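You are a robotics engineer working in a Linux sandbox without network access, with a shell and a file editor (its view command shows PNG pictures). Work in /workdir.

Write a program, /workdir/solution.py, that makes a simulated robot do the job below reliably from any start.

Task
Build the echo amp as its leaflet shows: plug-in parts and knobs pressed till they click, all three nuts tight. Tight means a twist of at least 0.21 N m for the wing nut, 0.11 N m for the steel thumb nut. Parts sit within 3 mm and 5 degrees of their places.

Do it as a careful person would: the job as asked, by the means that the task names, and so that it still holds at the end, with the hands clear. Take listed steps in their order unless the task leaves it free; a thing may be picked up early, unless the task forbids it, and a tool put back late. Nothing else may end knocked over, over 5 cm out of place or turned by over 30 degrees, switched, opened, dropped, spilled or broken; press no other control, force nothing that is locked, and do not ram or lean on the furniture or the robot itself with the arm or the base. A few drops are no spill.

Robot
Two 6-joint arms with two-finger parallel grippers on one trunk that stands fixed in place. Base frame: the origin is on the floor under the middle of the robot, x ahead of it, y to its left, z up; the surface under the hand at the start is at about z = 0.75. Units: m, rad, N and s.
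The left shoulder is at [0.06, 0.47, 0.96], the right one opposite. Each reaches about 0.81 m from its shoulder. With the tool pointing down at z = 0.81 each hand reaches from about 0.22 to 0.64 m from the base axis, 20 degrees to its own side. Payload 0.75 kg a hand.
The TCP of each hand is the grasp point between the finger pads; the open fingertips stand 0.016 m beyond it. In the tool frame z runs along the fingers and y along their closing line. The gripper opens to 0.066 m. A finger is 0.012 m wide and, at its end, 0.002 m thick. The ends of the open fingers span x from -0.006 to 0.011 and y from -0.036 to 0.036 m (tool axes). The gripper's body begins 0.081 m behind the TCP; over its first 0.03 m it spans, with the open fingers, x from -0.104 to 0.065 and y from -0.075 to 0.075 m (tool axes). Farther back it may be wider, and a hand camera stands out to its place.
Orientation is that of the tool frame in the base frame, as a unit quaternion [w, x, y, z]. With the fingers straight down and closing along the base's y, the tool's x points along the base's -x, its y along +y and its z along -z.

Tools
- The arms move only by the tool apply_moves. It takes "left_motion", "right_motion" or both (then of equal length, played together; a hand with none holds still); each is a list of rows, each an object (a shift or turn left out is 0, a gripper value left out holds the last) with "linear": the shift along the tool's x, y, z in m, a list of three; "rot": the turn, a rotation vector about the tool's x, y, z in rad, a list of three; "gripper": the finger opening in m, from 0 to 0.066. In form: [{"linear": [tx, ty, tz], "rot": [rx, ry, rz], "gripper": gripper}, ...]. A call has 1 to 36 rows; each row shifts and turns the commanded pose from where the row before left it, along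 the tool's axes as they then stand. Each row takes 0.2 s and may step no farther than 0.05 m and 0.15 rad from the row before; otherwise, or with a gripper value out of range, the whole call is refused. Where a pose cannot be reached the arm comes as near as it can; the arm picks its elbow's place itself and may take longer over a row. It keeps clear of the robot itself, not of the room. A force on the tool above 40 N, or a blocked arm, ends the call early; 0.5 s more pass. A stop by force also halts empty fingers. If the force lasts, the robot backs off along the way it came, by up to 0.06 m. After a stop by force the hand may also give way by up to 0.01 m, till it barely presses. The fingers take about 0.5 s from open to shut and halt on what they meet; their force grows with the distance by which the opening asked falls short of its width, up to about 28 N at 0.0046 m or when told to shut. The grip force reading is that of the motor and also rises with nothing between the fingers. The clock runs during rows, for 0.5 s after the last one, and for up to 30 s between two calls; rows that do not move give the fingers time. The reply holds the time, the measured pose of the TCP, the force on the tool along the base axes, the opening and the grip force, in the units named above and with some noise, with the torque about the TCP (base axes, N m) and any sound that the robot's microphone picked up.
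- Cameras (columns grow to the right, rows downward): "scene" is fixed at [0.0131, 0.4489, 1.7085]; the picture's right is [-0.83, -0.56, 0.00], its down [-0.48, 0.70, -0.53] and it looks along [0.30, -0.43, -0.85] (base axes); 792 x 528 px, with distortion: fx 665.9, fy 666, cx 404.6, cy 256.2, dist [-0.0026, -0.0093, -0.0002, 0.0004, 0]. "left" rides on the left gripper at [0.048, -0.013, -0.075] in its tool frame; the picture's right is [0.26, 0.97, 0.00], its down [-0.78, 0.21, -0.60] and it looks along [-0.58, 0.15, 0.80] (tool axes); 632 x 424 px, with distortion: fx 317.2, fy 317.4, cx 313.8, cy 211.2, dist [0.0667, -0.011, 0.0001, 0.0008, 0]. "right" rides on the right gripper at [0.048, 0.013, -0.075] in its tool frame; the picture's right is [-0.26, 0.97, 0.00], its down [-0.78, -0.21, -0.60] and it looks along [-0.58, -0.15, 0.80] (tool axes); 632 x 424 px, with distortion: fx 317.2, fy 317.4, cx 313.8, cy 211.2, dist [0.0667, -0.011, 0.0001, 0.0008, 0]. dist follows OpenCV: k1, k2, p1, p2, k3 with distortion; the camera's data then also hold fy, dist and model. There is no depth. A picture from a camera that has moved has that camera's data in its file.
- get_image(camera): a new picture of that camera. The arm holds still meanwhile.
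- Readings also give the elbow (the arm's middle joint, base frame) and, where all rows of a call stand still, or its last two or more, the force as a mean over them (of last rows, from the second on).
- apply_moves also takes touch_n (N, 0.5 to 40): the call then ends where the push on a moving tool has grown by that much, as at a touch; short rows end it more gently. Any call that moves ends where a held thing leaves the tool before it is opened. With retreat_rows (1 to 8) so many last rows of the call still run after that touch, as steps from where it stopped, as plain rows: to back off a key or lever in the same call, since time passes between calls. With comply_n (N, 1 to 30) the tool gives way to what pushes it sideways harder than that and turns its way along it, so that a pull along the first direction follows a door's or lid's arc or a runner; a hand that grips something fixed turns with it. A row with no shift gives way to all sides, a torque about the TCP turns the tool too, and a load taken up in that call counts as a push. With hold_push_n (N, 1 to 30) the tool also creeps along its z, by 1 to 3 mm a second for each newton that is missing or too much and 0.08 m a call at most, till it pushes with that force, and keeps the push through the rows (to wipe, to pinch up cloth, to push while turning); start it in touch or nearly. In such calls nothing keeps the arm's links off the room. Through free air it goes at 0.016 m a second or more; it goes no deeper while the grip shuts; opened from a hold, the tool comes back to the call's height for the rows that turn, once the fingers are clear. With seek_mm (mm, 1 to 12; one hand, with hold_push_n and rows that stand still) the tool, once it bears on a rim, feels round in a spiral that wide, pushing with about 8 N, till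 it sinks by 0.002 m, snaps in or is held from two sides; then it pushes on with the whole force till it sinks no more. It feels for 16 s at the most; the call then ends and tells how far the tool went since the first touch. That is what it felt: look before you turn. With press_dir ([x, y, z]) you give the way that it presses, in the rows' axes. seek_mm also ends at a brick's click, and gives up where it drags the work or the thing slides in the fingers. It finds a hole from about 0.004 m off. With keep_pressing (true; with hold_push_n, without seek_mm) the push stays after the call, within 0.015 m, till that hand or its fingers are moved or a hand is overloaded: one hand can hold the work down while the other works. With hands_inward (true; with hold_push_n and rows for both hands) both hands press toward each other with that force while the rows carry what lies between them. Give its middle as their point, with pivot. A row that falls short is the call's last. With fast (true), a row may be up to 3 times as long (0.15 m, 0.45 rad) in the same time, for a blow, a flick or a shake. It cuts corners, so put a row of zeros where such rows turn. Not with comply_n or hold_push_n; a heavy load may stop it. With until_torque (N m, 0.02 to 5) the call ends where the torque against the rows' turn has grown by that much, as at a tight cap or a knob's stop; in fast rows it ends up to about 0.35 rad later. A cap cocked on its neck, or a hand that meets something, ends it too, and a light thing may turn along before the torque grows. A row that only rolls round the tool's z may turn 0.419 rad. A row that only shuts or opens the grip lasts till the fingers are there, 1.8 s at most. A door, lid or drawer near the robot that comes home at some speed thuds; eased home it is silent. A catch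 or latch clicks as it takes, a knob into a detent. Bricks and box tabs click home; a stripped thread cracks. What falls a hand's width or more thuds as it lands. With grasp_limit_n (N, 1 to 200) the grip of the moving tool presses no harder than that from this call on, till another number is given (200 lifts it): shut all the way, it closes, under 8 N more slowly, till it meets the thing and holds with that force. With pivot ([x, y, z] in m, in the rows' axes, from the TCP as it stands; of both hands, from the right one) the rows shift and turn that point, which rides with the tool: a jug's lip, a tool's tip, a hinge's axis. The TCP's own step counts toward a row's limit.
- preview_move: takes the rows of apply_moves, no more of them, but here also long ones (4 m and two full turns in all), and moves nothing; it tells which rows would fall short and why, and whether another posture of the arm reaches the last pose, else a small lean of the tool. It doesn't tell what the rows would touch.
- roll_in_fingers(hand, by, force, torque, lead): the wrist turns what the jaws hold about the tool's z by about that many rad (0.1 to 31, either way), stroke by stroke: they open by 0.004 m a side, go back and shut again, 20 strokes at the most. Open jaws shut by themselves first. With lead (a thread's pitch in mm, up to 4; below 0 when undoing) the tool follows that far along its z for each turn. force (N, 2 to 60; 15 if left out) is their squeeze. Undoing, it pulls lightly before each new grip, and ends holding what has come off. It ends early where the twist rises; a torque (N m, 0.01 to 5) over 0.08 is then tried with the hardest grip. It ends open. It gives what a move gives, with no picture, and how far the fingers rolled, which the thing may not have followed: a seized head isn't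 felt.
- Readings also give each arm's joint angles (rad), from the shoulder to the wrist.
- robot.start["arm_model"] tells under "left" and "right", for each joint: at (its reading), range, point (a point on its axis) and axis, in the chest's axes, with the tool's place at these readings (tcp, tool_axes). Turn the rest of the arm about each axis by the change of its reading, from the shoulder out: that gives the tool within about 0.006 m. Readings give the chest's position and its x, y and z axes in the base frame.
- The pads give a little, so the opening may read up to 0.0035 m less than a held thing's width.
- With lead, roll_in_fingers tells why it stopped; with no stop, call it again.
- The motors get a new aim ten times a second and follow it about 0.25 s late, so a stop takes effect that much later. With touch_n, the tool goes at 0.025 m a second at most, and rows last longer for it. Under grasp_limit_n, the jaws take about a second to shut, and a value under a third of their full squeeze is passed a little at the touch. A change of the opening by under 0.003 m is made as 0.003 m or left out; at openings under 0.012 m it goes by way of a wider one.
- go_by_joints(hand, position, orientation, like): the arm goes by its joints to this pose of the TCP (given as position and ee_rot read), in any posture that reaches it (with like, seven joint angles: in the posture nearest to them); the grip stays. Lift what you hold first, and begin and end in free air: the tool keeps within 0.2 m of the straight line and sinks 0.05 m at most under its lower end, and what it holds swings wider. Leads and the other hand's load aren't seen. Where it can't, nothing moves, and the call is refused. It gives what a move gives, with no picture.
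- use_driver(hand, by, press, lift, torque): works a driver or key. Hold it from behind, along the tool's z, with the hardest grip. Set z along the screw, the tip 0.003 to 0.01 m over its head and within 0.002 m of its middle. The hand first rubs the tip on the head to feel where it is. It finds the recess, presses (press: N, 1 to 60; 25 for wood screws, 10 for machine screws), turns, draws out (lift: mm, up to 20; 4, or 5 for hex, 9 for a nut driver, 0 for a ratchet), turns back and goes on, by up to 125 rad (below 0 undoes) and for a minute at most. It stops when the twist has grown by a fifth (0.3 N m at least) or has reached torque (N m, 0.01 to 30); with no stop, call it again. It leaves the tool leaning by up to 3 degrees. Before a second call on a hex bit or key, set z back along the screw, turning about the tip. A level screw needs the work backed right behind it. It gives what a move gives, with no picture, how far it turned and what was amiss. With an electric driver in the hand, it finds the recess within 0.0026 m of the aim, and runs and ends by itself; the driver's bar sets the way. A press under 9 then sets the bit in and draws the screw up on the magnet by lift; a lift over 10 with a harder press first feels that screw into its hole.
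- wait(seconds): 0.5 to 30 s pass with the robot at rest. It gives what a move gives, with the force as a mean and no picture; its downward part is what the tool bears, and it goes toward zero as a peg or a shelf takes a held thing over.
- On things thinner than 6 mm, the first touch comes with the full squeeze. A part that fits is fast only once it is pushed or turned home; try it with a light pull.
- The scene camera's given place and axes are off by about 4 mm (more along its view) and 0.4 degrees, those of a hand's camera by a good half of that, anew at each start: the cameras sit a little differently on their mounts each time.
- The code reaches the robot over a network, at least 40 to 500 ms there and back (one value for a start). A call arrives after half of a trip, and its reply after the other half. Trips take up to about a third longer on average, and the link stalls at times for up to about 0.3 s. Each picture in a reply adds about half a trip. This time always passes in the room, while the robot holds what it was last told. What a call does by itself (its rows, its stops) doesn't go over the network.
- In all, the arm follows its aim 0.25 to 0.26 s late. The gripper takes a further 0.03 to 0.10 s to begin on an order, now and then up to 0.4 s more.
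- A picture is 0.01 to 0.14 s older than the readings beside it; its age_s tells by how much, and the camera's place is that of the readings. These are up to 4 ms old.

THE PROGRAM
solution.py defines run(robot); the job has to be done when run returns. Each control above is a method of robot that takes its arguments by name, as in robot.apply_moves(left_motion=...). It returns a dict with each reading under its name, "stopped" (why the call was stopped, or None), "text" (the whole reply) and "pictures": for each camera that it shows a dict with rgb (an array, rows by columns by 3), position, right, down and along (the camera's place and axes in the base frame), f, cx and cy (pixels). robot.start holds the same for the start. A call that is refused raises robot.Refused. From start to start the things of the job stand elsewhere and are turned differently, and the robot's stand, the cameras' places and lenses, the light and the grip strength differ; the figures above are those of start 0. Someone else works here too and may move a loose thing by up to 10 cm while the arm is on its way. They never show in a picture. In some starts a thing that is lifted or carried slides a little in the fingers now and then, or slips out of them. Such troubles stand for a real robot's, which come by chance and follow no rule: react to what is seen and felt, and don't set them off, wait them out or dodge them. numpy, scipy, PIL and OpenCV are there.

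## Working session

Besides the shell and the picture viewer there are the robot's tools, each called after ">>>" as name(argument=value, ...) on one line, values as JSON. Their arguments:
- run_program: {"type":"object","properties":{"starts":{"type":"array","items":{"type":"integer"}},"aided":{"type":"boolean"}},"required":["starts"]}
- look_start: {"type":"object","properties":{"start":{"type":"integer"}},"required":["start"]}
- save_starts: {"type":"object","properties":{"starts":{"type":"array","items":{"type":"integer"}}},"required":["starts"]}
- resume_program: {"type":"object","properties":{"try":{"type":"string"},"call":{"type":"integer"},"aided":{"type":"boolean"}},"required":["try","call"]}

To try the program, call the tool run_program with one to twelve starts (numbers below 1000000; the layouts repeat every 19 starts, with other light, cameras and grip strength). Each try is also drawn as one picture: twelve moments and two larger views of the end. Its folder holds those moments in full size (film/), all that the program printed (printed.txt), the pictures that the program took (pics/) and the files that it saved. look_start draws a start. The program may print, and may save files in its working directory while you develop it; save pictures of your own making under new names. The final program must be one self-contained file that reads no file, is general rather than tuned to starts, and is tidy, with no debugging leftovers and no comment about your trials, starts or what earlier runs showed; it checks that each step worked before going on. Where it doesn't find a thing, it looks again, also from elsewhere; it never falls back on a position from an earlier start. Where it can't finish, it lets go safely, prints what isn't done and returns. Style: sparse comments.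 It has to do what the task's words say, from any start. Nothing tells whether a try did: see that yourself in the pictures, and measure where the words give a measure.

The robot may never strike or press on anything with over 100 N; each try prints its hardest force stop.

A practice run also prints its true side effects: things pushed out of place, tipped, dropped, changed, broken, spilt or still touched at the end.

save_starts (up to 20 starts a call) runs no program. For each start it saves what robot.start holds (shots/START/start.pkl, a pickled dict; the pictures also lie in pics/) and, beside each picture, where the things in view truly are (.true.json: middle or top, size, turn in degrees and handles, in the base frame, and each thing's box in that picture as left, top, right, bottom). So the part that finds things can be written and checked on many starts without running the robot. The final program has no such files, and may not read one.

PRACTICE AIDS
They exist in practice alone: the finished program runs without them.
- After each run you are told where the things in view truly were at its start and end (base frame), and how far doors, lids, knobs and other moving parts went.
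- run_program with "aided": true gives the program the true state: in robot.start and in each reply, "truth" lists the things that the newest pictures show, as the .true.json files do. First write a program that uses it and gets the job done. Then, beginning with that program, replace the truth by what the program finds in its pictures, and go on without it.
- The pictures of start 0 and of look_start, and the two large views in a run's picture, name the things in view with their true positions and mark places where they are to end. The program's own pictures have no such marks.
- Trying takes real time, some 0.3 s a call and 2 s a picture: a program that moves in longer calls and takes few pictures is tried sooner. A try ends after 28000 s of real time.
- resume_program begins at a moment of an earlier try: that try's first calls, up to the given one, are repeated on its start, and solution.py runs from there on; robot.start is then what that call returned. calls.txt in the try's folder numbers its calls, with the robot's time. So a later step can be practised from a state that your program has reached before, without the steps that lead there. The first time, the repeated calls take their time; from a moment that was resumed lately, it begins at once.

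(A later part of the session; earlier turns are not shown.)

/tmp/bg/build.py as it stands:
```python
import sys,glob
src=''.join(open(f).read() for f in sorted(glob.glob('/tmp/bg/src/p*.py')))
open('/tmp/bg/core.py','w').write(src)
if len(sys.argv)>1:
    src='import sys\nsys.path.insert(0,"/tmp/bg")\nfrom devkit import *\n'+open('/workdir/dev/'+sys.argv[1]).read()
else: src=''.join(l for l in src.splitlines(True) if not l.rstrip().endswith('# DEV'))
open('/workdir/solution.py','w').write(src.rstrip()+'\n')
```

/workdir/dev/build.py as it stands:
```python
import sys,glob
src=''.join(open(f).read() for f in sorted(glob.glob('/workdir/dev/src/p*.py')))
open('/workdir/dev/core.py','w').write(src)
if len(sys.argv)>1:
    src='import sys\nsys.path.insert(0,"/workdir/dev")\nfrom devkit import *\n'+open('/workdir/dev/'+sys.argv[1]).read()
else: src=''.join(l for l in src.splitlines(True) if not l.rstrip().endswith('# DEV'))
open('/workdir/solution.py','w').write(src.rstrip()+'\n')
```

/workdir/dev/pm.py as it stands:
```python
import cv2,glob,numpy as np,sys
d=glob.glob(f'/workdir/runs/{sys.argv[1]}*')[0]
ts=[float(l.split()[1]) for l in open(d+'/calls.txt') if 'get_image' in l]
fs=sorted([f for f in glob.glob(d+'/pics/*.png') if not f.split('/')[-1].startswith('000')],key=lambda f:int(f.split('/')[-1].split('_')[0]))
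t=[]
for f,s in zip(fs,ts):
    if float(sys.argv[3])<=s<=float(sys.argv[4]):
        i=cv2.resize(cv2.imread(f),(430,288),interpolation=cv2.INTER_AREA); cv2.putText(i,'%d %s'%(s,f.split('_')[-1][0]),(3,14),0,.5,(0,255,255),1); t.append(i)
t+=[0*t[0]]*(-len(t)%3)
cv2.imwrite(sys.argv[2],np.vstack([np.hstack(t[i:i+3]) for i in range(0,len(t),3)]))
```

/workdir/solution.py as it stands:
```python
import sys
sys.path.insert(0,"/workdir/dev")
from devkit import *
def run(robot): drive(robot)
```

View /tmp/b.png

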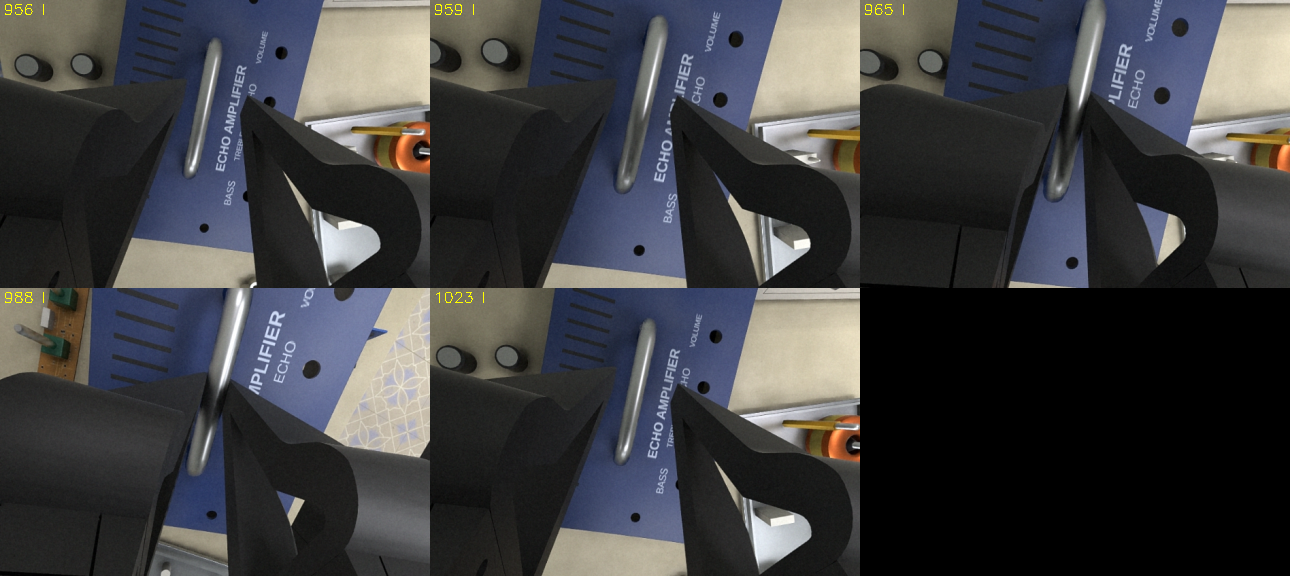

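```bash
cd /workdir/dev; python3 build.py; cd ..; python3 -c "import solution"; diff solution.py dev/fallback_077.py; rm -rf runs/07[0-6]_*/pics runs/0[0-5]*/pics runs/077_start31[1-6]/pics; df -h /workdir | tail -1
```

```text
2499c2499
<             cost += {TONE: 3, HOOD: 13}.get(thing.kind, 1) * hinders[-1]
---
>             cost += {TONE: 3, HOOD: 8}.get(thing.kind, 1) * hinders[-1]
2519c2519
<             screens = [thing for thing in self.loose() if thing.kind is HOOD and self.in_vain % 3 == 2]
---
>             screens = [thing for thing in self.loose() if thing.kind is HOOD and self.in_vain == 2]
2578c2578
<         while setbacks.count(len(self.undone())) < 8:
---
>         while setbacks.count(len(self.undone())) < 5:
/dev/vda        252G   46G   36G  57% /
```

>>> run_program(starts=[323,324,325,326,327,328,329,336,337,339,340,345], aided=false)

```text
start 323: the program ran to its end; ended at 2418 s after 1632 calls; force stops 0; side effects: none; picture: runs/079_start323/film.png
truly, at the start (base frame, m): amplifier chassis middle [0.466, -0.03, 0.786], turned -88.0 degrees; ring transformer middle [0.346, 0.15, 0.763], turned -51.0 degrees; clamp disc middle [0.307, -0.032, 0.754], turned -39.0 degrees; main board middle [0.513, -0.228, 0.764], turned -90.0 degrees; tone board middle [0.512, -0.314, 0.772], turned 0.0 degrees; amplifier hood middle [0.488, 0.214, 0.795], turned 89.0 degrees; wing nut middle [0.394, 0.392, 0.757], turned -120.0 degrees; capacitor middle [0.454, -0.504, 0.758], turned 93.0 degrees; capacitor middle [0.373, -0.202, 0.758], turned 28.0 degrees; heat sink middle [0.578, -0.266, 0.757], turned -21.0 degrees; relay middle [0.313, -0.348, 0.758], turned 6.0 degrees; blue player module middle [0.311, -0.207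, 0.769], turned -108.0 degrees; red radio module middle [0.297, -0.25, 0.769], turned -108.0 degrees; flat fuse middle [0.597, -0.384, 0.753], turned 28.0 degrees; steel thumb nut middle [0.325, -0.513, 0.755], turned -107.0 degrees; steel thumb nut middle [0.387, -0.346, 0.755], turned -18.0 degrees
truly, at the end (base frame, m): amplifier chassis middle [0.322, 0.015, 0.786], turned -82.0 degrees; amplifier hood middle [0.322, 0.014, 0.802], turned -82.0 degrees; steel thumb nut middle [0.318, -0.075, 0.816], turned 106.0 degrees; steel thumb nut middle [0.294, 0.1, 0.816], turned -18.0 degrees; amplifier knob middle [0.273, 0.027, 0.821], turned -31.0 degrees; amplifier knob middle [0.284, -0.048, 0.821], turned 103.0 degrees; amplifier knob middle [0.268, 0.065, 0.821], turned -103.0 degrees; amplifier knob middle [0.278, -0.01, 0.821], turned -70.0 degrees; short white lead middle [0.313, -0.585, 0.752]; short white lead middle [0.395, -0.585, 0.752]; short white lead middle [0.477, -0.585, 0.752]; narrow white plug middle [0.334, -0.671, 0.753], turned 93.0 degrees; wide white plug middle [0.374, -0.672, 0.754], turned -90.0 degrees; narrow white plug middle [0.416, -0.671, 0.753], turned 93.0 degrees; module holder middle [0.295, -0.251, 0.754], turned -109.0 degrees; wide white plug middle [0.456, -0.672, 0.754], turned -90.0 degrees
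Setback: no way to bring the knob to its place.
The amp is built.

start 324: the program ran to its end; ended at 2625 s after 1925 calls; force stops 2, the hardest at 48 N; side effects: none; picture: runs/079_start324/film.png
truly, at the start (base frame, m): amplifier chassis middle [0.47, 0.07, 0.786], turned -94.0 degrees; ring transformer middle [0.318, 0.172, 0.763], turned 83.0 degrees; clamp disc middle [0.32, 0.277, 0.754], turned 170.0 degrees; main board middle [0.489, -0.134, 0.764], turned -92.0 degrees; tone board middle [0.402, -0.305, 0.772], turned -1.0 degrees; amplifier hood middle [0.47, 0.344, 0.795], turned -95.0 degrees; wing nut middle [0.282, 0.361, 0.757], turned 53.0 degrees; capacitor middle [0.415, -0.365, 0.758], turned 134.0 degrees; heat sink middle [0.313, -0.241, 0.757], turned 54.0 degrees; relay middle [0.59, -0.277, 0.758], turned 67.0 degrees; blue player module middle [0.367, -0.086, 0.769], turned -91.0 degrees; red radio module middle [0.366, -0.131, 0.769], turned -91.0 degrees; flat fuse middle [0.62, -0.206, 0.753], turned 120.0 degrees; steel thumb nut middle [0.284, -0.419, 0.755], turned 71.0 degrees; steel thumb nut middle [0.318, 0.031, 0.755], turned 78.0 degrees; amplifier knob middle [0.49, 0.495, 0.758], turned 154.0 degrees
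truly, at the end (base frame, m): amplifier chassis middle [0.335, 0.055, 0.786], turned -93.0 degrees; amplifier hood middle [0.336, 0.055, 0.802], turned -93.0 degrees; steel thumb nut middle [0.314, -0.033, 0.816], turned -94.0 degrees; steel thumb nut middle [0.324, 0.143, 0.816], turned -53.0 degrees; amplifier knob middle [0.291, 0.076, 0.821], turned 170.0 degrees; amplifier knob middle [0.293, 0.114, 0.821], turned 47.0 degrees; amplifier knob middle [0.286, 0.0, 0.821], turned 87.0 degrees; amplifier knob middle [0.288, 0.038, 0.821], turned -7.0 degrees; short white lead middle [0.313, -0.485, 0.752]; short white lead middle [0.395, -0.485, 0.752]; narrow white plug middle [0.334, -0.571, 0.753], turned 93.0 degrees; wide white plug middle [0.374, -0.571, 0.754], turned -90.0 degrees; wide white plug middle [0.292, -0.571, 0.754], turned -90.0 degrees; narrow white plug middle [0.416, -0.571, 0.753], turned 93.0 degrees; short white lead middle [0.477, -0.485, 0.752]; wide white plug middle [0.456, -0.571, 0.754], turned -90.0 degrees
Setback: the tone board is not where it was.
Setback: stopped (right hand): the held thing left the tool; the commanded pose is now the measured one.
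Setback: the relay is not in its socket.
The amp is built.

start 325: the program ran to its end; ended at 2738 s after 1882 calls; force stops 0; side effects: none; picture: runs/079_start325/film.png
truly, at the start (base frame, m): amplifier chassis middle [0.477, 0.076, 0.786], turned -91.0 degrees; ring transformer middle [0.308, 0.159, 0.763], turned 76.0 degrees; clamp disc middle [0.375, 0.258, 0.754], turned -113.0 degrees; main board middle [0.491, -0.127, 0.764], turned -86.0 degrees; tone board middle [0.326, -0.288, 0.772], turned 88.0 degrees; amplifier hood middle [0.446, 0.42, 0.795], turned 94.0 degrees; wing nut middle [0.465, 0.25, 0.757], turned 121.0 degrees; capacitor middle [0.558, -0.266, 0.758], turned -174.0 degrees; capacitor middle [0.285, -0.352, 0.758], turned 50.0 degrees; heat sink middle [0.432, -0.284, 0.757], turned -163.0 degrees; relay middle [0.544, -0.333, 0.758], turned 80.0 degrees; blue player module middle [0.295, -0.086, 0.769], turned -86.0 degrees; red radio module middle [0.299, -0.131, 0.769], turned -86.0 degrees; flat fuse middle [0.311, 0.031, 0.753], turned -166.0 degrees; steel thumb nut middle [0.35, -0.403, 0.755], turned -132.0 degrees; steel thumb nut middle [0.662, -0.366, 0.755], turned 173.0 degrees
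truly, at the end (base frame, m): amplifier chassis middle [0.446, 0.184, 0.786], turned -89.0 degrees; amplifier hood middle [0.447, 0.184, 0.802], turned -89.0 degrees; steel thumb nut middle [0.431, 0.096, 0.816], turned -22.0 degrees; amplifier knob middle [0.4, 0.127, 0.821], turned 98.0 degrees; amplifier knob middle [0.4, 0.165, 0.821], turned -125.0 degrees; amplifier knob middle [0.398, 0.241, 0.821], turned -41.0 degrees; amplifier knob middle [0.399, 0.203, 0.821], turned -13.0 degrees; short white lead middle [0.313, -0.485, 0.752]; short white lead middle [0.395, -0.485, 0.752]; narrow white plug middle [0.334, -0.571, 0.753], turned 93.0 degrees; wide white plug middle [0.292, -0.572, 0.754], turned -90.0 degrees; wide white plug middle [0.374, -0.572, 0.754], turned -90.0 degrees; narrow white plug middle [0.416, -0.571, 0.753], turned 93.0 degrees; short white lead middle [0.477, -0.485, 0.752]; wide white plug middle [0.456, -0.572, 0.754], turned -90.0 degrees; narrow white plug middle [0.498, -0.571, 0.753], turned 93.0 degrees
Setback: the heat sink is not in its socket.
The amp is built.

start 326: the program did not end by itself; ended at 944 s after 694 calls; force stops 0; side effects: none; picture: runs/079_start326/film.png
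truly, at the start (base frame, m): amplifier chassis middle [0.527, 0.0, 0.786], turned -90.0 degrees; ring transformer middle [0.377, 0.013, 0.763], turned -146.0 degrees; clamp disc middle [0.354, 0.256, 0.754], turned 36.0 degrees; main board middle [0.563, -0.178, 0.764], turned -90.0 degrees; tone board middle [0.418, -0.391, 0.772], turned 99.0 degrees; amplifier hood middle [0.524, 0.23, 0.795], turned -90.0 degrees; wing nut middle [0.44, 0.427, 0.757], turned -153.0 degrees; capacitor middle [0.388, -0.098, 0.758], turned -142.0 degrees; capacitor middle [0.475, -0.279, 0.758], turned -126.0 degrees; heat sink middle [0.509, -0.35, 0.757], turned 110.0 degrees; relay middle [0.572, -0.277, 0.758], turned 102.0 degrees; blue player module middle [0.395, -0.185, 0.769], turned -107.0 degrees; red radio module middle [0.382, -0.228, 0.769], turned -107.0 degrees; flat fuse middle [0.681, -0.227, 0.753], turned 171.0 degrees; steel thumb nut middle [0.638, -0.433, 0.755], turned 168.0 degrees; steel thumb nut middle [0.637, -0.254, 0.755], turned 65.0 degrees
truly, at the end (base frame, m): amplifier chassis middle [0.362, 0.022, 0.786], turned -86.0 degrees; ring transformer middle [0.387, 0.087, 0.77], turned 171.0 degrees; clamp disc middle [0.387, 0.087, 0.787], turned 91.0 degrees; main board middle [0.394, -0.01, 0.77], turned -86.0 degrees; tone board middle [0.315, 0.019, 0.802], turned -86.0 degrees; amplifier hood middle [0.524, 0.23, 0.795], turned -90.0 degrees; wing nut middle [0.387, 0.086, 0.798], turned -167.0 degrees; capacitor middle [0.336, -0.168, 0.758], turned -15.0 degrees; capacitor middle [0.475, -0.279, 0.758], turned -126.0 degrees; heat sink middle [0.509, -0.35, 0.757], turned 110.0 degrees; relay middle [0.41, -0.051, 0.777], turned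 94.0 degrees; blue player module middle [0.395, -0.185, 0.769], turned -107.0 degrees; red radio module middle [0.382, -0.228, 0.769], turned -107.0 degrees; flat fuse middle [0.386, -0.049, 0.777], turned 93.0 degrees; steel thumb nut middle [0.638, -0.433, 0.755], turned 168.0 degrees; steel thumb nut middle [0.637, -0.254, 0.755], turned 65.0 degrees
Setback: the capacitor is not where it was.

start 327: the program ran to its end; ended at 2785 s after 1653 calls; force stops 0; side effects: none; picture: runs/079_start327/film.png
truly, at the start (base frame, m): amplifier chassis middle [0.442, -0.03, 0.786], turned -88.0 degrees; ring transformer middle [0.339, 0.163, 0.763], turned -15.0 degrees; clamp disc middle [0.31, 0.284, 0.754], turned 98.0 degrees; main board middle [0.524, -0.254, 0.764], turned -86.0 degrees; tone board middle [0.591, -0.452, 0.772], turned 98.0 degrees; amplifier hood middle [0.459, 0.225, 0.795], turned -91.0 degrees; wing nut middle [0.584, 0.219, 0.757], turned 106.0 degrees; capacitor middle [0.323, -0.131, 0.758], turned 48.0 degrees; capacitor middle [0.598, -0.287, 0.758], turned 45.0 degrees; heat sink middle [0.437, -0.39, 0.757], turned -167.0 degrees; relay middle [0.329, -0.222, 0.758], turned 87.0 degrees; blue player module middle [0.388, -0.224, 0.769], turned -92.0 degrees; red radio module middle [0.386, -0.269, 0.769], turned -92.0 degrees; flat fuse middle [0.32, -0.36, 0.753], turned -77.0 degrees; steel thumb nut middle [0.541, -0.111, 0.755], turned -130.0 degrees; steel thumb nut middle [0.549, -0.488, 0.755], turned 160.0 degrees
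truly, at the end (base frame, m): amplifier chassis middle [0.324, 0.008, 0.786], turned -87.0 degrees; amplifier hood middle [0.323, 0.008, 0.802], turned -87.0 degrees; steel thumb nut middle [0.303, 0.095, 0.816], turned -153.0 degrees; steel thumb nut middle [0.313, -0.081, 0.816], turned 5.0 degrees; amplifier knob middle [0.276, 0.025, 0.821], turned -23.0 degrees; amplifier knob middle [0.28, -0.051, 0.821], turned -71.0 degrees; amplifier knob middle [0.278, -0.013, 0.821], turned -88.0 degrees; amplifier knob middle [0.274, 0.063, 0.821], turned 24.0 degrees; short white lead middle [0.313, -0.585, 0.752]; short white lead middle [0.395, -0.585, 0.752]; short white lead middle [0.477, -0.585, 0.752]; narrow white plug middle [0.334, -0.671, 0.753], turned 93.0 degrees; wide white plug middle [0.374, -0.671, 0.754], turned -90.0 degrees; narrow white plug middle [0.416, -0.671, 0.753], turned 93.0 degrees; module holder middle [0.384, -0.27, 0.754], turned -92.0 degrees; wide white plug middle [0.456, -0.671, 0.754], turned -90.0 degrees
The amp is built.

start 328: the program ran to its end; ended at 2468 s after 1701 calls; force stops 1, the hardest at 40 N; side effects: none; picture: runs/079_start328/film.png
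truly, at the start (base frame, m): amplifier chassis middle [0.453, 0.072, 0.786], turned -90.0 degrees; ring transformer middle [0.33, 0.153, 0.763], turned -103.0 degrees; clamp disc middle [0.351, 0.318, 0.754], turned -145.0 degrees; main board middle [0.525, -0.117, 0.764], turned -91.0 degrees; tone board middle [0.529, -0.234, 0.772], turned 170.0 degrees; amplifier hood middle [0.473, 0.327, 0.795], turned -90.0 degrees; wing nut middle [0.549, 0.142, 0.757], turned 84.0 degrees; capacitor middle [0.29, -0.153, 0.758], turned -123.0 degrees; capacitor middle [0.474, -0.306, 0.758], turned -31.0 degrees; heat sink middle [0.306, -0.33, 0.757], turned 77.0 degrees; relay middle [0.542, -0.334, 0.758], turned -122.0 degrees; blue player module middle [0.357, -0.093, 0.769], turned -78.0 degrees; red radio module middle [0.367, -0.137, 0.769], turned -78.0 degrees; flat fuse middle [0.297, -0.107, 0.753], turned 132.0 degrees; steel thumb nut middle [0.377, -0.336, 0.755], turned 119.0 degrees; amplifier knob middle [0.315, 0.495, 0.758], turned -55.0 degrees
truly, at the end (base frame, m): amplifier chassis middle [0.31, 0.058, 0.786], turned -87.0 degrees; amplifier hood middle [0.31, 0.058, 0.802], turned -87.0 degrees; steel thumb nut middle [0.3, -0.03, 0.816], turned -19.0 degrees; steel thumb nut middle [0.289, 0.145, 0.816], turned -88.0 degrees; amplifier knob middle [0.261, 0.113, 0.821], turned -19.0 degrees; amplifier knob middle [0.267, -0.001, 0.821], turned -174.0 degrees; amplifier knob middle [0.265, 0.037, 0.821], turned -71.0 degrees; amplifier knob middle [0.263, 0.075, 0.821], turned 64.0 degrees; short white lead middle [0.313, -0.485, 0.752]; short white lead middle [0.395, -0.485, 0.752]; narrow white plug middle [0.334, -0.571, 0.753], turned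 93.0 degrees; wide white plug middle [0.374, -0.572, 0.754], turned -90.0 degrees; narrow white plug middle [0.416, -0.571, 0.753], turned 93.0 degrees; short white lead middle [0.477, -0.485, 0.752]; wide white plug middle [0.456, -0.572, 0.754], turned -90.0 degrees; green handset middle [0.508, -0.682, 0.831], turned -90.0 degrees
Setback: the wing nut cannot be lined up.
The amp is built.

start 329: the program ran to its end; ended at 2629 s after 1714 calls; force stops 0; side effects: none; picture: runs/079_start329/film.png
truly, at the start (base frame, m): amplifier chassis middle [0.504, -0.016, 0.786], turned -99.0 degrees; ring transformer middle [0.36, 0.205, 0.763], turned -21.0 degrees; clamp disc middle [0.489, 0.401, 0.754], turned -152.0 degrees; main board middle [0.556, -0.227, 0.764], turned -94.0 degrees; tone board middle [0.369, -0.483, 0.775], turned 94.0 degrees; amplifier hood middle [0.533, 0.239, 0.795], turned -91.0 degrees; wing nut middle [0.416, 0.334, 0.757], turned 25.0 degrees; capacitor middle [0.552, -0.429, 0.758], turned -139.0 degrees; capacitor middle [0.498, -0.348, 0.758], turned -6.0 degrees; heat sink middle [0.677, -0.468, 0.757], turned -121.0 degrees; relay middle [0.435, -0.444, 0.758], turned -157.0 degrees; blue player module middle [0.366, -0.234, 0.769], turned -64.0 degrees; red radio module middle [0.386, -0.274, 0.769], turned -64.0 degrees; flat fuse middle [0.33, -0.404, 0.753], turned -6.0 degrees; steel thumb nut middle [0.488, -0.171, 0.755], turned 86.0 degrees; steel thumb nut middle [0.386, -0.369, 0.755], turned -94.0 degrees
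truly, at the end (base frame, m): amplifier chassis middle [0.363, 0.006, 0.786], turned -93.0 degrees; amplifier hood middle [0.362, 0.007, 0.802], turned -93.0 degrees; steel thumb nut middle [0.351, 0.095, 0.816], turned 47.0 degrees; steel thumb nut middle [0.342, -0.081, 0.816], turned 106.0 degrees; amplifier knob middle [0.319, 0.066, 0.821], turned -118.0 degrees; amplifier knob middle [0.318, 0.028, 0.821], turned -61.0 degrees; amplifier knob middle [0.316, -0.01, 0.821], turned -10.0 degrees; amplifier knob middle [0.314, -0.048, 0.821], turned 25.0 degrees; short white lead middle [0.363, -0.585, 0.752]; short white lead middle [0.445, -0.585, 0.752]; wide white plug middle [0.342, -0.671, 0.754], turned -90.0 degrees; narrow white plug middle [0.384, -0.671, 0.753], turned 93.0 degrees; wide white plug middle [0.424, -0.671, 0.754], turned -90.0 degrees; module holder middle [0.383, -0.276, 0.754], turned -63.0 degrees; short white lead middle [0.527, -0.585, 0.752]; narrow white plug middle [0.466, -0.671, 0.753], turned 93.0 degrees
The amp is built.

start 336: the program ran to its end; ended at 2867 s after 1868 calls; force stops 0; side effects: none; picture: runs/079_start336/film.png
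truly, at the start (base frame, m): amplifier chassis middle [0.432, -0.029, 0.786], turned -178.0 degrees; ring transformer middle [0.302, 0.287, 0.763], turned 158.0 degrees; clamp disc middle [0.628, 0.172, 0.754], turned 178.0 degrees; main board middle [0.505, -0.315, 0.764], turned -85.0 degrees; tone board middle [0.433, -0.162, 0.772], turned 156.0 degrees; amplifier hood middle [0.473, 0.177, 0.795], turned -90.0 degrees; wing nut middle [0.291, 0.129, 0.757], turned -148.0 degrees; capacitor middle [0.604, -0.393, 0.758], turned 72.0 degrees; capacitor middle [0.355, -0.443, 0.758], turned 174.0 degrees; heat sink middle [0.545, -0.432, 0.757], turned 9.0 degrees; relay middle [0.291, -0.165, 0.758], turned -107.0 degrees; blue player module middle [0.286, -0.259, 0.769], turned -71.0 degrees; red radio module middle [0.301, -0.302, 0.769], turned -71.0 degrees; flat fuse middle [0.306, -0.4, 0.753], turned 68.0 degrees; steel thumb nut middle [0.469, -0.417, 0.755], turned 81.0 degrees; steel thumb nut middle [0.488, -0.551, 0.755], turned -117.0 degrees
truly, at the end (base frame, m): amplifier chassis middle [0.353, -0.066, 0.786], turned 175.0 degrees; amplifier hood middle [0.354, -0.066, 0.802], turned 175.0 degrees; steel thumb nut middle [0.267, -0.043, 0.816], turned -85.0 degrees; steel thumb nut middle [0.442, -0.057, 0.816], turned 75.0 degrees; amplifier knob middle [0.301, -0.015, 0.821], turned 91.0 degrees; amplifier knob middle [0.339, -0.018, 0.821], turned -172.0 degrees; amplifier knob middle [0.414, -0.025, 0.821], turned 157.0 degrees; amplifier knob middle [0.376, -0.022, 0.821], turned 41.0 degrees; short white lead middle [0.313, -0.635, 0.752]; short white lead middle [0.395, -0.635, 0.752]; module holder middle [0.3, -0.302, 0.754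], turned -71.0 degrees; narrow board rest middle [0.433, -0.298, 0.755], turned -90.0 degrees; short white lead middle [0.477, -0.635, 0.752]; wide board rest middle [0.505, -0.315, 0.755], turned -85.0 degrees; narrow white plug middle [0.334, -0.721, 0.753], turned 93.0 degrees; wide white plug middle [0.292, -0.722, 0.754], turned -90.0 degrees
Setback: no free way for the arm.
The amp is built.

start 337: the program ran to its end; ended at 2385 s after 1747 calls; force stops 0; side effects: none; picture: runs/079_start337/film.png
truly, at the start (base frame, m): amplifier chassis middle [0.418, 0.112, 0.786], turned 174.0 degrees; ring transformer middle [0.398, 0.256, 0.763], turned 147.0 degrees; clamp disc middle [0.379, 0.435, 0.754], turned -127.0 degrees; main board middle [0.573, -0.077, 0.764], turned -85.0 degrees; tone board middle [0.578, -0.334, 0.772], turned 173.0 degrees; amplifier hood middle [0.53, 0.376, 0.795], turned -93.0 degrees; wing nut middle [0.327, 0.318, 0.757], turned 43.0 degrees; capacitor middle [0.495, -0.197, 0.758], turned -7.0 degrees; capacitor middle [0.334, -0.04, 0.758], turned -130.0 degrees; heat sink middle [0.583, -0.2, 0.757], turned 21.0 degrees; relay middle [0.561, 0.103, 0.758], turned -9.0 degrees; blue player module middle [0.418, -0.043, 0.769], turned -87.0 degrees; red radio module middle [0.42, -0.088, 0.769], turned -87.0 degrees; flat fuse middle [0.455, -0.276, 0.753], turned 99.0 degrees; steel thumb nut middle [0.557, 0.05, 0.755], turned 179.0 degrees; steel thumb nut middle [0.442, -0.338, 0.755], turned 119.0 degrees
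truly, at the end (base frame, m): amplifier chassis middle [0.408, 0.099, 0.786], turned 177.0 degrees; amplifier hood middle [0.409, 0.098, 0.802], turned 177.0 degrees; steel thumb nut middle [0.321, 0.119, 0.816], turned 121.0 degrees; steel thumb nut middle [0.497, 0.111, 0.816], turned 44.0 degrees; amplifier knob middle [0.43, 0.144, 0.821], turned 40.0 degrees; amplifier knob middle [0.354, 0.148, 0.821], turned -155.0 degrees; amplifier knob middle [0.392, 0.146, 0.821], turned 1.0 degrees; amplifier knob middle [0.468, 0.142, 0.821], turned -2.0 degrees; wide white plug middle [0.342, -0.522, 0.754], turned -90.0 degrees; short white lead middle [0.363, -0.435, 0.752]; narrow white plug middle [0.384, -0.521, 0.753], turned 93.0 degrees; wide white plug middle [0.424, -0.522, 0.754], turned -90.0 degrees; short white lead middle [0.445, -0.435, 0.752]; narrow white plug middle [0.466, -0.521, 0.753], turned 93.0 degrees; wide white plug middle [0.506, -0.522, 0.754], turned -90.0 degrees; short white lead middle [0.527, -0.435, 0.752]
The amp is built.

start 339: the program ran to its end; ended at 2683 s after 1607 calls; force stops 1, the hardest at 40 N; side effects: none; picture: runs/079_start339/film.png
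truly, at the start (base frame, m): amplifier chassis middle [0.439, -0.087, 0.786], turned 91.0 degrees; ring transformer middle [0.313, -0.043, 0.763], turned -111.0 degrees; clamp disc middle [0.317, 0.175, 0.754], turned -107.0 degrees; main board middle [0.516, -0.28, 0.764], turned -80.0 degrees; tone board middle [0.349, -0.402, 0.777], turned -89.0 degrees; amplifier hood middle [0.465, 0.14, 0.795], turned -86.0 degrees; wing nut middle [0.623, 0.191, 0.757], turned -170.0 degrees; capacitor middle [0.278, -0.155, 0.758], turned -47.0 degrees; capacitor middle [0.285, -0.36, 0.758], turned -61.0 degrees; heat sink middle [0.422, -0.425, 0.757], turned 12.0 degrees; relay middle [0.56, -0.393, 0.758], turned 52.0 degrees; blue player module middle [0.363, -0.257, 0.769], turned -102.0 degrees; red radio module middle [0.353, -0.301, 0.769], turned -102.0 degrees; flat fuse middle [0.608, -0.304, 0.753], turned 13.0 degrees; steel thumb nut middle [0.363, -0.57, 0.755], turned -10.0 degrees; steel thumb nut middle [0.512, -0.515, 0.755], turned -55.0 degrees
truly, at the end (base frame, m): amplifier chassis middle [0.331, -0.07, 0.786], turned 90.0 degrees; amplifier hood middle [0.33, -0.07, 0.802], turned 90.0 degrees; steel thumb nut middle [0.347, -0.158, 0.816], turned 175.0 degrees; steel thumb nut middle [0.346, 0.018, 0.816], turned 161.0 degrees; amplifier knob middle [0.376, -0.088, 0.821], turned -126.0 degrees; amplifier knob middle [0.376, -0.05, 0.821], turned -177.0 degrees; amplifier knob middle [0.377, -0.126, 0.821], turned 68.0 degrees; amplifier knob middle [0.376, -0.012, 0.821], turned -32.0 degrees; short white lead middle [0.313, -0.635, 0.752]; short white lead middle [0.395, -0.635, 0.752]; module holder middle [0.351, -0.302, 0.754],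 turned -102.0 degrees; narrow board rest middle [0.433, -0.298, 0.755], turned -90.0 degrees; short white lead middle [0.477, -0.635, 0.752]; narrow white plug middle [0.334, -0.721, 0.753], turned 93.0 degrees; wide white plug middle [0.292, -0.722, 0.754], turned -90.0 degrees; wide white plug middle [0.374, -0.722, 0.754], turned -90.0 degrees
The amp is built.

start 340: the program ran to its end; ended at 2479 s after 1578 calls; force stops 0; side effects: none; picture: runs/079_start340/film.png
truly, at the start (base frame, m): amplifier chassis middle [0.454, -0.015, 0.786], turned -101.0 degrees; ring transformer middle [0.31, 0.021, 0.763], turned 6.0 degrees; clamp disc middle [0.469, 0.393, 0.754], turned 159.0 degrees; main board middle [0.497, -0.22, 0.764], turned -103.0 degrees; tone board middle [0.363, -0.296, 0.772], turned 171.0 degrees; amplifier hood middle [0.461, 0.237, 0.795], turned -86.0 degrees; wing nut middle [0.632, 0.268, 0.757], turned 142.0 degrees; capacitor middle [0.425, -0.478, 0.758], turned -10.0 degrees; capacitor middle [0.616, -0.304, 0.758], turned -45.0 degrees; heat sink middle [0.348, -0.4, 0.757], turned 133.0 degrees; relay middle [0.569, -0.284, 0.758], turned 109.0 degrees; blue player module middle [0.312, -0.104, 0.769], turned -108.0 degrees; red radio module middle [0.299, -0.146, 0.769], turned -108.0 degrees; flat fuse middle [0.342, -0.516, 0.753], turned 71.0 degrees; steel thumb nut middle [0.596, -0.357, 0.755], turned -53.0 degrees; steel thumb nut middle [0.533, -0.363, 0.755], turned -48.0 degrees
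truly, at the end (base frame, m): amplifier chassis middle [0.35, 0.038, 0.786], turned -100.0 degrees; amplifier hood middle [0.351, 0.038, 0.802], turned -100.0 degrees; steel thumb nut middle [0.35, 0.127, 0.816], turned -41.0 degrees; steel thumb nut middle [0.319, -0.046, 0.816], turned 157.0 degrees; amplifier knob middle [0.301, 0.027, 0.821], turned -164.0 degrees; amplifier knob middle [0.315, 0.102, 0.821], turned -113.0 degrees; amplifier knob middle [0.308, 0.065, 0.821], turned -23.0 degrees; amplifier knob middle [0.294, -0.01, 0.821], turned 37.0 degrees; short white lead middle [0.313, -0.585, 0.752]; short white lead middle [0.395, -0.585, 0.752]; short white lead middle [0.477, -0.585, 0.752]; narrow white plug middle [0.334, -0.671, 0.753], turned 93.0 degrees; wide white plug middle [0.374, -0.671, 0.754], turned -90.0 degrees; wide white plug middle [0.292, -0.671, 0.754], turned -90.0 degrees; narrow white plug middle [0.416, -0.671, 0.753], turned 93.0 degrees; wide white plug middle [0.456, -0.671, 0.754], turned -90.0 degrees
The amp is built.

start 345: the program ran to its end; ended at 2692 s after 1579 calls; force stops 0; side effects: none; picture: runs/079_start345/film.png
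truly, at the start (base frame, m): amplifier chassis middle [0.527, 0.0, 0.786], turned -90.0 degrees; ring transformer middle [0.377, 0.013, 0.763], turned -146.0 degrees; clamp disc middle [0.354, 0.256, 0.754], turned 36.0 degrees; main board middle [0.563, -0.178, 0.764], turned -90.0 degrees; tone board middle [0.418, -0.391, 0.772], turned 99.0 degrees; amplifier hood middle [0.524, 0.23, 0.795], turned -90.0 degrees; wing nut middle [0.44, 0.427, 0.757], turned -153.0 degrees; capacitor middle [0.388, -0.098, 0.758], turned -142.0 degrees; capacitor middle [0.475, -0.279, 0.758], turned -126.0 degrees; heat sink middle [0.509, -0.35, 0.757], turned 110.0 degrees; relay middle [0.572, -0.277, 0.758], turned 102.0 degrees; blue player module middle [0.395, -0.185, 0.769], turned -107.0 degrees; red radio module middle [0.382, -0.228, 0.769], turned -107.0 degrees; flat fuse middle [0.681, -0.227, 0.753], turned 171.0 degrees; steel thumb nut middle [0.638, -0.433, 0.755], turned 168.0 degrees; steel thumb nut middle [0.637, -0.254, 0.755], turned 65.0 degrees
truly, at the end (base frame, m): amplifier chassis middle [0.362, 0.021, 0.786], turned -89.0 degrees; amplifier hood middle [0.363, 0.02, 0.802], turned -89.0 degrees; steel thumb nut middle [0.348, -0.068, 0.816], turned 117.0 degrees; steel thumb nut middle [0.344, 0.108, 0.816], turned -1.0 degrees; amplifier knob middle [0.316, 0.0, 0.821], turned -134.0 degrees; amplifier knob middle [0.315, 0.076, 0.821], turned 77.0 degrees; amplifier knob middle [0.315, 0.038, 0.821], turned 91.0 degrees; amplifier knob middle [0.317, -0.038, 0.821], turned 78.0 degrees; short white lead middle [0.363, -0.535, 0.752]; short white lead middle [0.445, -0.535, 0.752]; wide white plug middle [0.342, -0.622, 0.754], turned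 -90.0 degrees; narrow white plug middle [0.384, -0.621, 0.753], turned 93.0 degrees; wide white plug middle [0.424, -0.622, 0.754], turned -90.0 degrees; narrow white plug middle [0.466, -0.621, 0.753], turned 93.0 degrees; short white lead middle [0.527, -0.535, 0.752]; module holder middle [0.38, -0.23, 0.754], turned -107.0 degrees
The amp is built.
```

View /workdir/runs/079_start325/film.png

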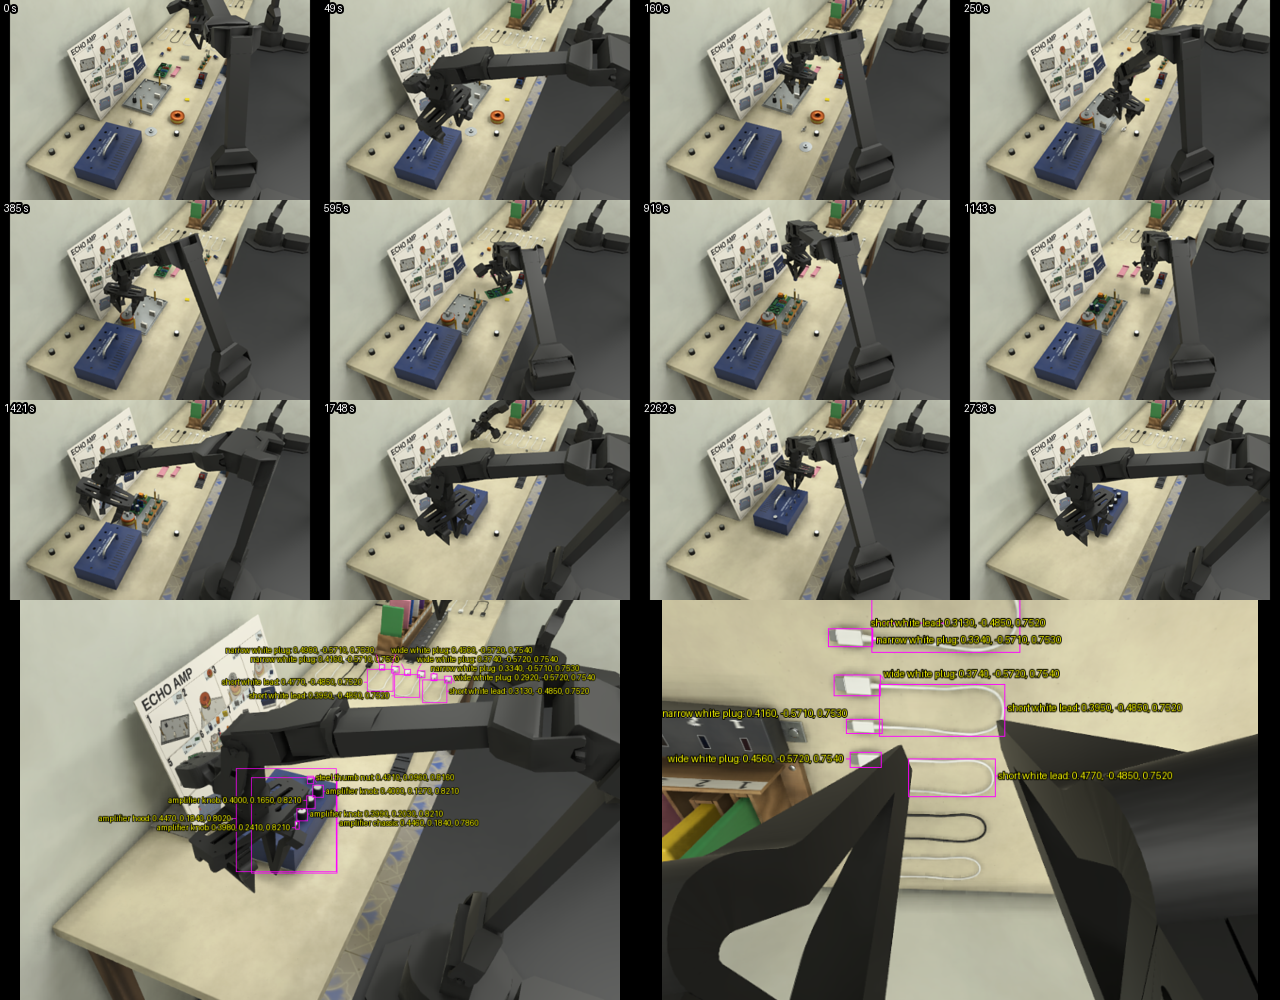

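```bash
cd /workdir/dev; python3 pm.py 079_start325 /tmp/b.png 2690 2740; python3 pm.py 079_start326 /tmp/c.png 915 950; python3 -c "
import cv2,numpy as np
cv2.imwrite('/tmp/b.png',np.vstack([cv2.imread('/tmp/b.png')[-576:],cv2.imread('/tmp/c.png')]))"; uptime; ls t5[0-6].py t4[0-9].py; grep -l "ru_maxrss\|VmHWM\|tracemalloc" *.py; grep -v "# DEV$" src/p7_find.py | sed -n 1,135p
```

```text
 19:20:31 up 20:16,  0 users,  load average: 0.17, 0.58, 2.84
t40.py
t41.py
t42.py
t43.py
t44.py
t45.py
t46.py
t47.py
t48.py
t49.py
t50.py
t51.py
t52.py
t53.py
t54.py
t55.py
t56.py
mem.py
t53.py
# ---------------------------------------------------------------- finding things

PACE = 2.0
CLUTTER = 12.0
PLAN = np.stack(np.meshgrid(np.arange(240, 800, PACE), np.arange(-800, 700, PACE), indexing="ij"), -1).astype(np.float32)


class Scan:
    """A view that is searched for things not yet known. It leaves out what known bodies cover, but not the backdrop."""

    def __init__(self, view, bodies, backdrop=()):
        self.view, self.bodies, self.level = view, list(backdrop), 0.0
        self.open = 1 - cv2.dilate(view.cover([]), np.ones((9, 9))).astype(np.float32)
        self.leave_out(bodies)

    def leave_out(self, bodies):
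        self.bodies += bodies
        self.open *= 1 - cv2.dilate(self.view.cover(bodies), np.ones((5, 5)))

    def strangeness(self, shades):
        return strangeness(shades)

    def resemblance(self, shades, shape):
        """How much shades look like a body, and how much they speak against its edge being near."""
        strange, like = self.strangeness(shades), likeness(shades, shape.colour)
        return strange * like, strange * (0.35 + 0.65 * like if shape.colour[3] > 0 else like)

    def resting(self, kind, T):
        return raised(kind.resting(raised(T, -self.level)), self.level)

    def plan(self, height):
        """The picture laid over the table's plan at this height: which cells it shows, and their shades."""
        camera, lens = np.float32(self.view.camera), self.view.lens
        drop, way = camera[Z, 3] - np.float32(TABLE_Z + height), PLAN - camera[:2, 3]
        local = way @ camera[:2, :3] - drop * camera[Z, :3]
        steep = way[..., X] ** 2 + way[..., Y] ** 2 < (1.5 * drop) ** 2
        seen = steep & (np.maximum(np.abs(local[..., X]), 1.5 * np.abs(local[..., Y])) < 1.1 * local[..., Z])
        pixels = np.full(PLAN.shape, -9, np.float32)
        pixels[seen] = lens.project(local[seen])
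        shown = sample(self.open, pixels) > 0.99
        return shown, shade(sample(self.view.rgb, pixels)[shown] * self.view.gain)

    def window(self, shape, T, widen):
        """A coarse grid of pixels round a body, with their shades and whether they are open."""
        middle = apply(inverse(self.view.camera), apply(T, shape.middle))
        pace = max(1.0, shape.radius * self.view.lens.focal[0] / middle[Z] / 18)
        half = int(widen * shape.radius * self.view.lens.focal[0] / middle[Z] / pace) + 4
        pixels = pixel_grid(*(u + pace * np.arange(-half, half + 1) for u in self.view.lens.project(middle)))
        return pixels, self.view.shades(pixels), sample(self.open, pixels)

    def stencil(self, shape, T, rays):
        """The body's colours in a window, its silhouette and a band round that."""
        _, index, colours = self.view.render(rays.reshape(-1, 3), [(shape, T)])
        inside = np.float32(index >= 0).reshape(rays.shape[:2])
        band = cv2.dilate(inside, np.ones((7, 7))) - cv2.dilate(inside, np.ones((3, 3)))
        return colours.reshape(*inside.shape, 4), inside, band

    def slide(self, shape, poses):
        """Shifts each pose along the table to where its silhouette fits best. Returns merits and poses."""
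        pixels, shades, shown = self.window(shape, poses[0], 1.9)
        edge = len(pixels) // 5
        rays = self.view.rays(pixels[edge:-edge, edge:-edge])
        own, clutter = (np.float32(values * shown) for values in self.resemblance(shades, shape))
        found = []
        for T in poses:
            colours, inside, band = self.stencil(shape, T, rays)
            weight = np.float32(inside * (0.25 + likeness(shade(colours), shape.colour)))
            merits = [cv2.matchTemplate(a, b, cv2.TM_CCORR) for a, b in
                      ((own, weight), (shown, weight), (clutter, band), (shown, band))]
            merits = merits[0] / (0.7 * merits[1] + 0.3 * weight.sum() + 1) - merits[2] / (merits[3] + 0.2 * band.sum() + 1)
            middle, best = apply(T, shape.middle), np.unravel_index(merits.argmax(), merits.shape)
            pixel = self.view.project(middle) + pixels[best] - pixels[edge, edge]
            found.append((merits.max(), shifted(T, self.view.on_level(pixel, middle[Z]) - middle)))
        return found

    def judge(self, shape, T):
        """How well the body explains its pixels, and how much of it is in sight."""
        pixels, shades, shown = self.window(shape, T, 1.05)
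        colours, inside, band = self.stencil(shape, T, self.view.rays(pixels))
        strange = self.strangeness(shades)
        agreement = np.where(colours[..., 3] > 0, 0.3 + 0.7 * strange, strange) * likeness(shades, colours)
        clutter = self.resemblance(shades, shape)[1]
        merit = np.average(agreement, weights=inside * shown + 1e-6) - np.average(clutter, weights=band * shown + 1e-6)
        return merit, (inside * shown).sum() / (inside.sum() + 1)

    def sharpness(self, shape, T):
        """How good a look this view gives of the body."""
        middle = apply(T, shape.middle)
        if not self.view.shows(middle):
            return 0.0
        pixels, _, shown = self.window(shape, T, 1.05)
        inside = self.stencil(shape, T, self.view.rays(pixels))[1]
        in_sight, size = (inside * shown).sum() / (inside.sum() + 1), np.sqrt(inside.sum()) * norm(pixels[0, 1] - pixels[0, 0])
        return in_sight ** 3 * size * unit(self.view.camera[:3, 3] - middle)[Z]


class DeckScan(Scan):
    """A view in which the flat top of a known thing is searched instead of the table."""

    def __init__(self, view, bodies, deck):
        super().__init__(view, [], bodies)
        self.colour, self.level = deck.shape.colour, deck.place[Z] + deck.shape.deck - TABLE_Z
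        rays = view.rays(pixel_grid(*(np.arange(1.5, size, 4) for size in view.lens.size)))
        heights = view.camera[Z, 3] + rays[..., Z] * view.render(rays.reshape(-1, 3), bodies)[0].reshape(rays.shape[:2])
        self.open *= cv2.resize(np.float32(np.abs(heights - TABLE_Z - self.level) < 1.5), self.open.shape[::-1])

    def strangeness(self, shades):
        return 1 - likeness(shades, self.colour)


def seeds(scans, shape, height, allowed, count):
    """Points of the table where a patch of the body's colour and size shows."""
    sums = np.zeros((3, *PLAN.shape[:2]), np.float32)
    for scan in scans:
        shown, shades = scan.plan(height)
        sums[:, shown] += (*scan.resemblance(shades, shape), np.ones(len(shades)))
    size = 0.3 * np.sqrt(np.sort(shape.high - shape.low)[1:].prod()) / PACE
    own, clutter = (cv2.GaussianBlur(sums[k], (0, 0), sigma) / (cv2.GaussianBlur(sums[2], (0, 0), sigma) + 0.2)
                    for k, sigma in ((0, size), (1, 2.2 * size)))
    merit = allowed * own * (1 - clutter) ** 3
    peaks = np.argwhere((merit == cv2.dilate(merit, np.ones((7, 7)))) & (merit > 0.005))
    return [np.r_[PLAN[i, j], TABLE_Z] for i, j in sorted(peaks, key=lambda peak: -merit[tuple(peak)])[:count]]


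def best_scans(scans, shape, T, count):
    sharpness = np.array([scan.sharpness(shape, T) for scan in scans])
    return [k for k in np.argsort(-sharpness)[:count] if sharpness[k] > 0.15 * sharpness.max()]


def swivelled(T, shape, angle=np.pi):
    middle = apply(T, shape.middle)
    return shifted(spin(angle) @ shifted(T, -middle), middle)


def examine(scans, shape, T, cov):
```

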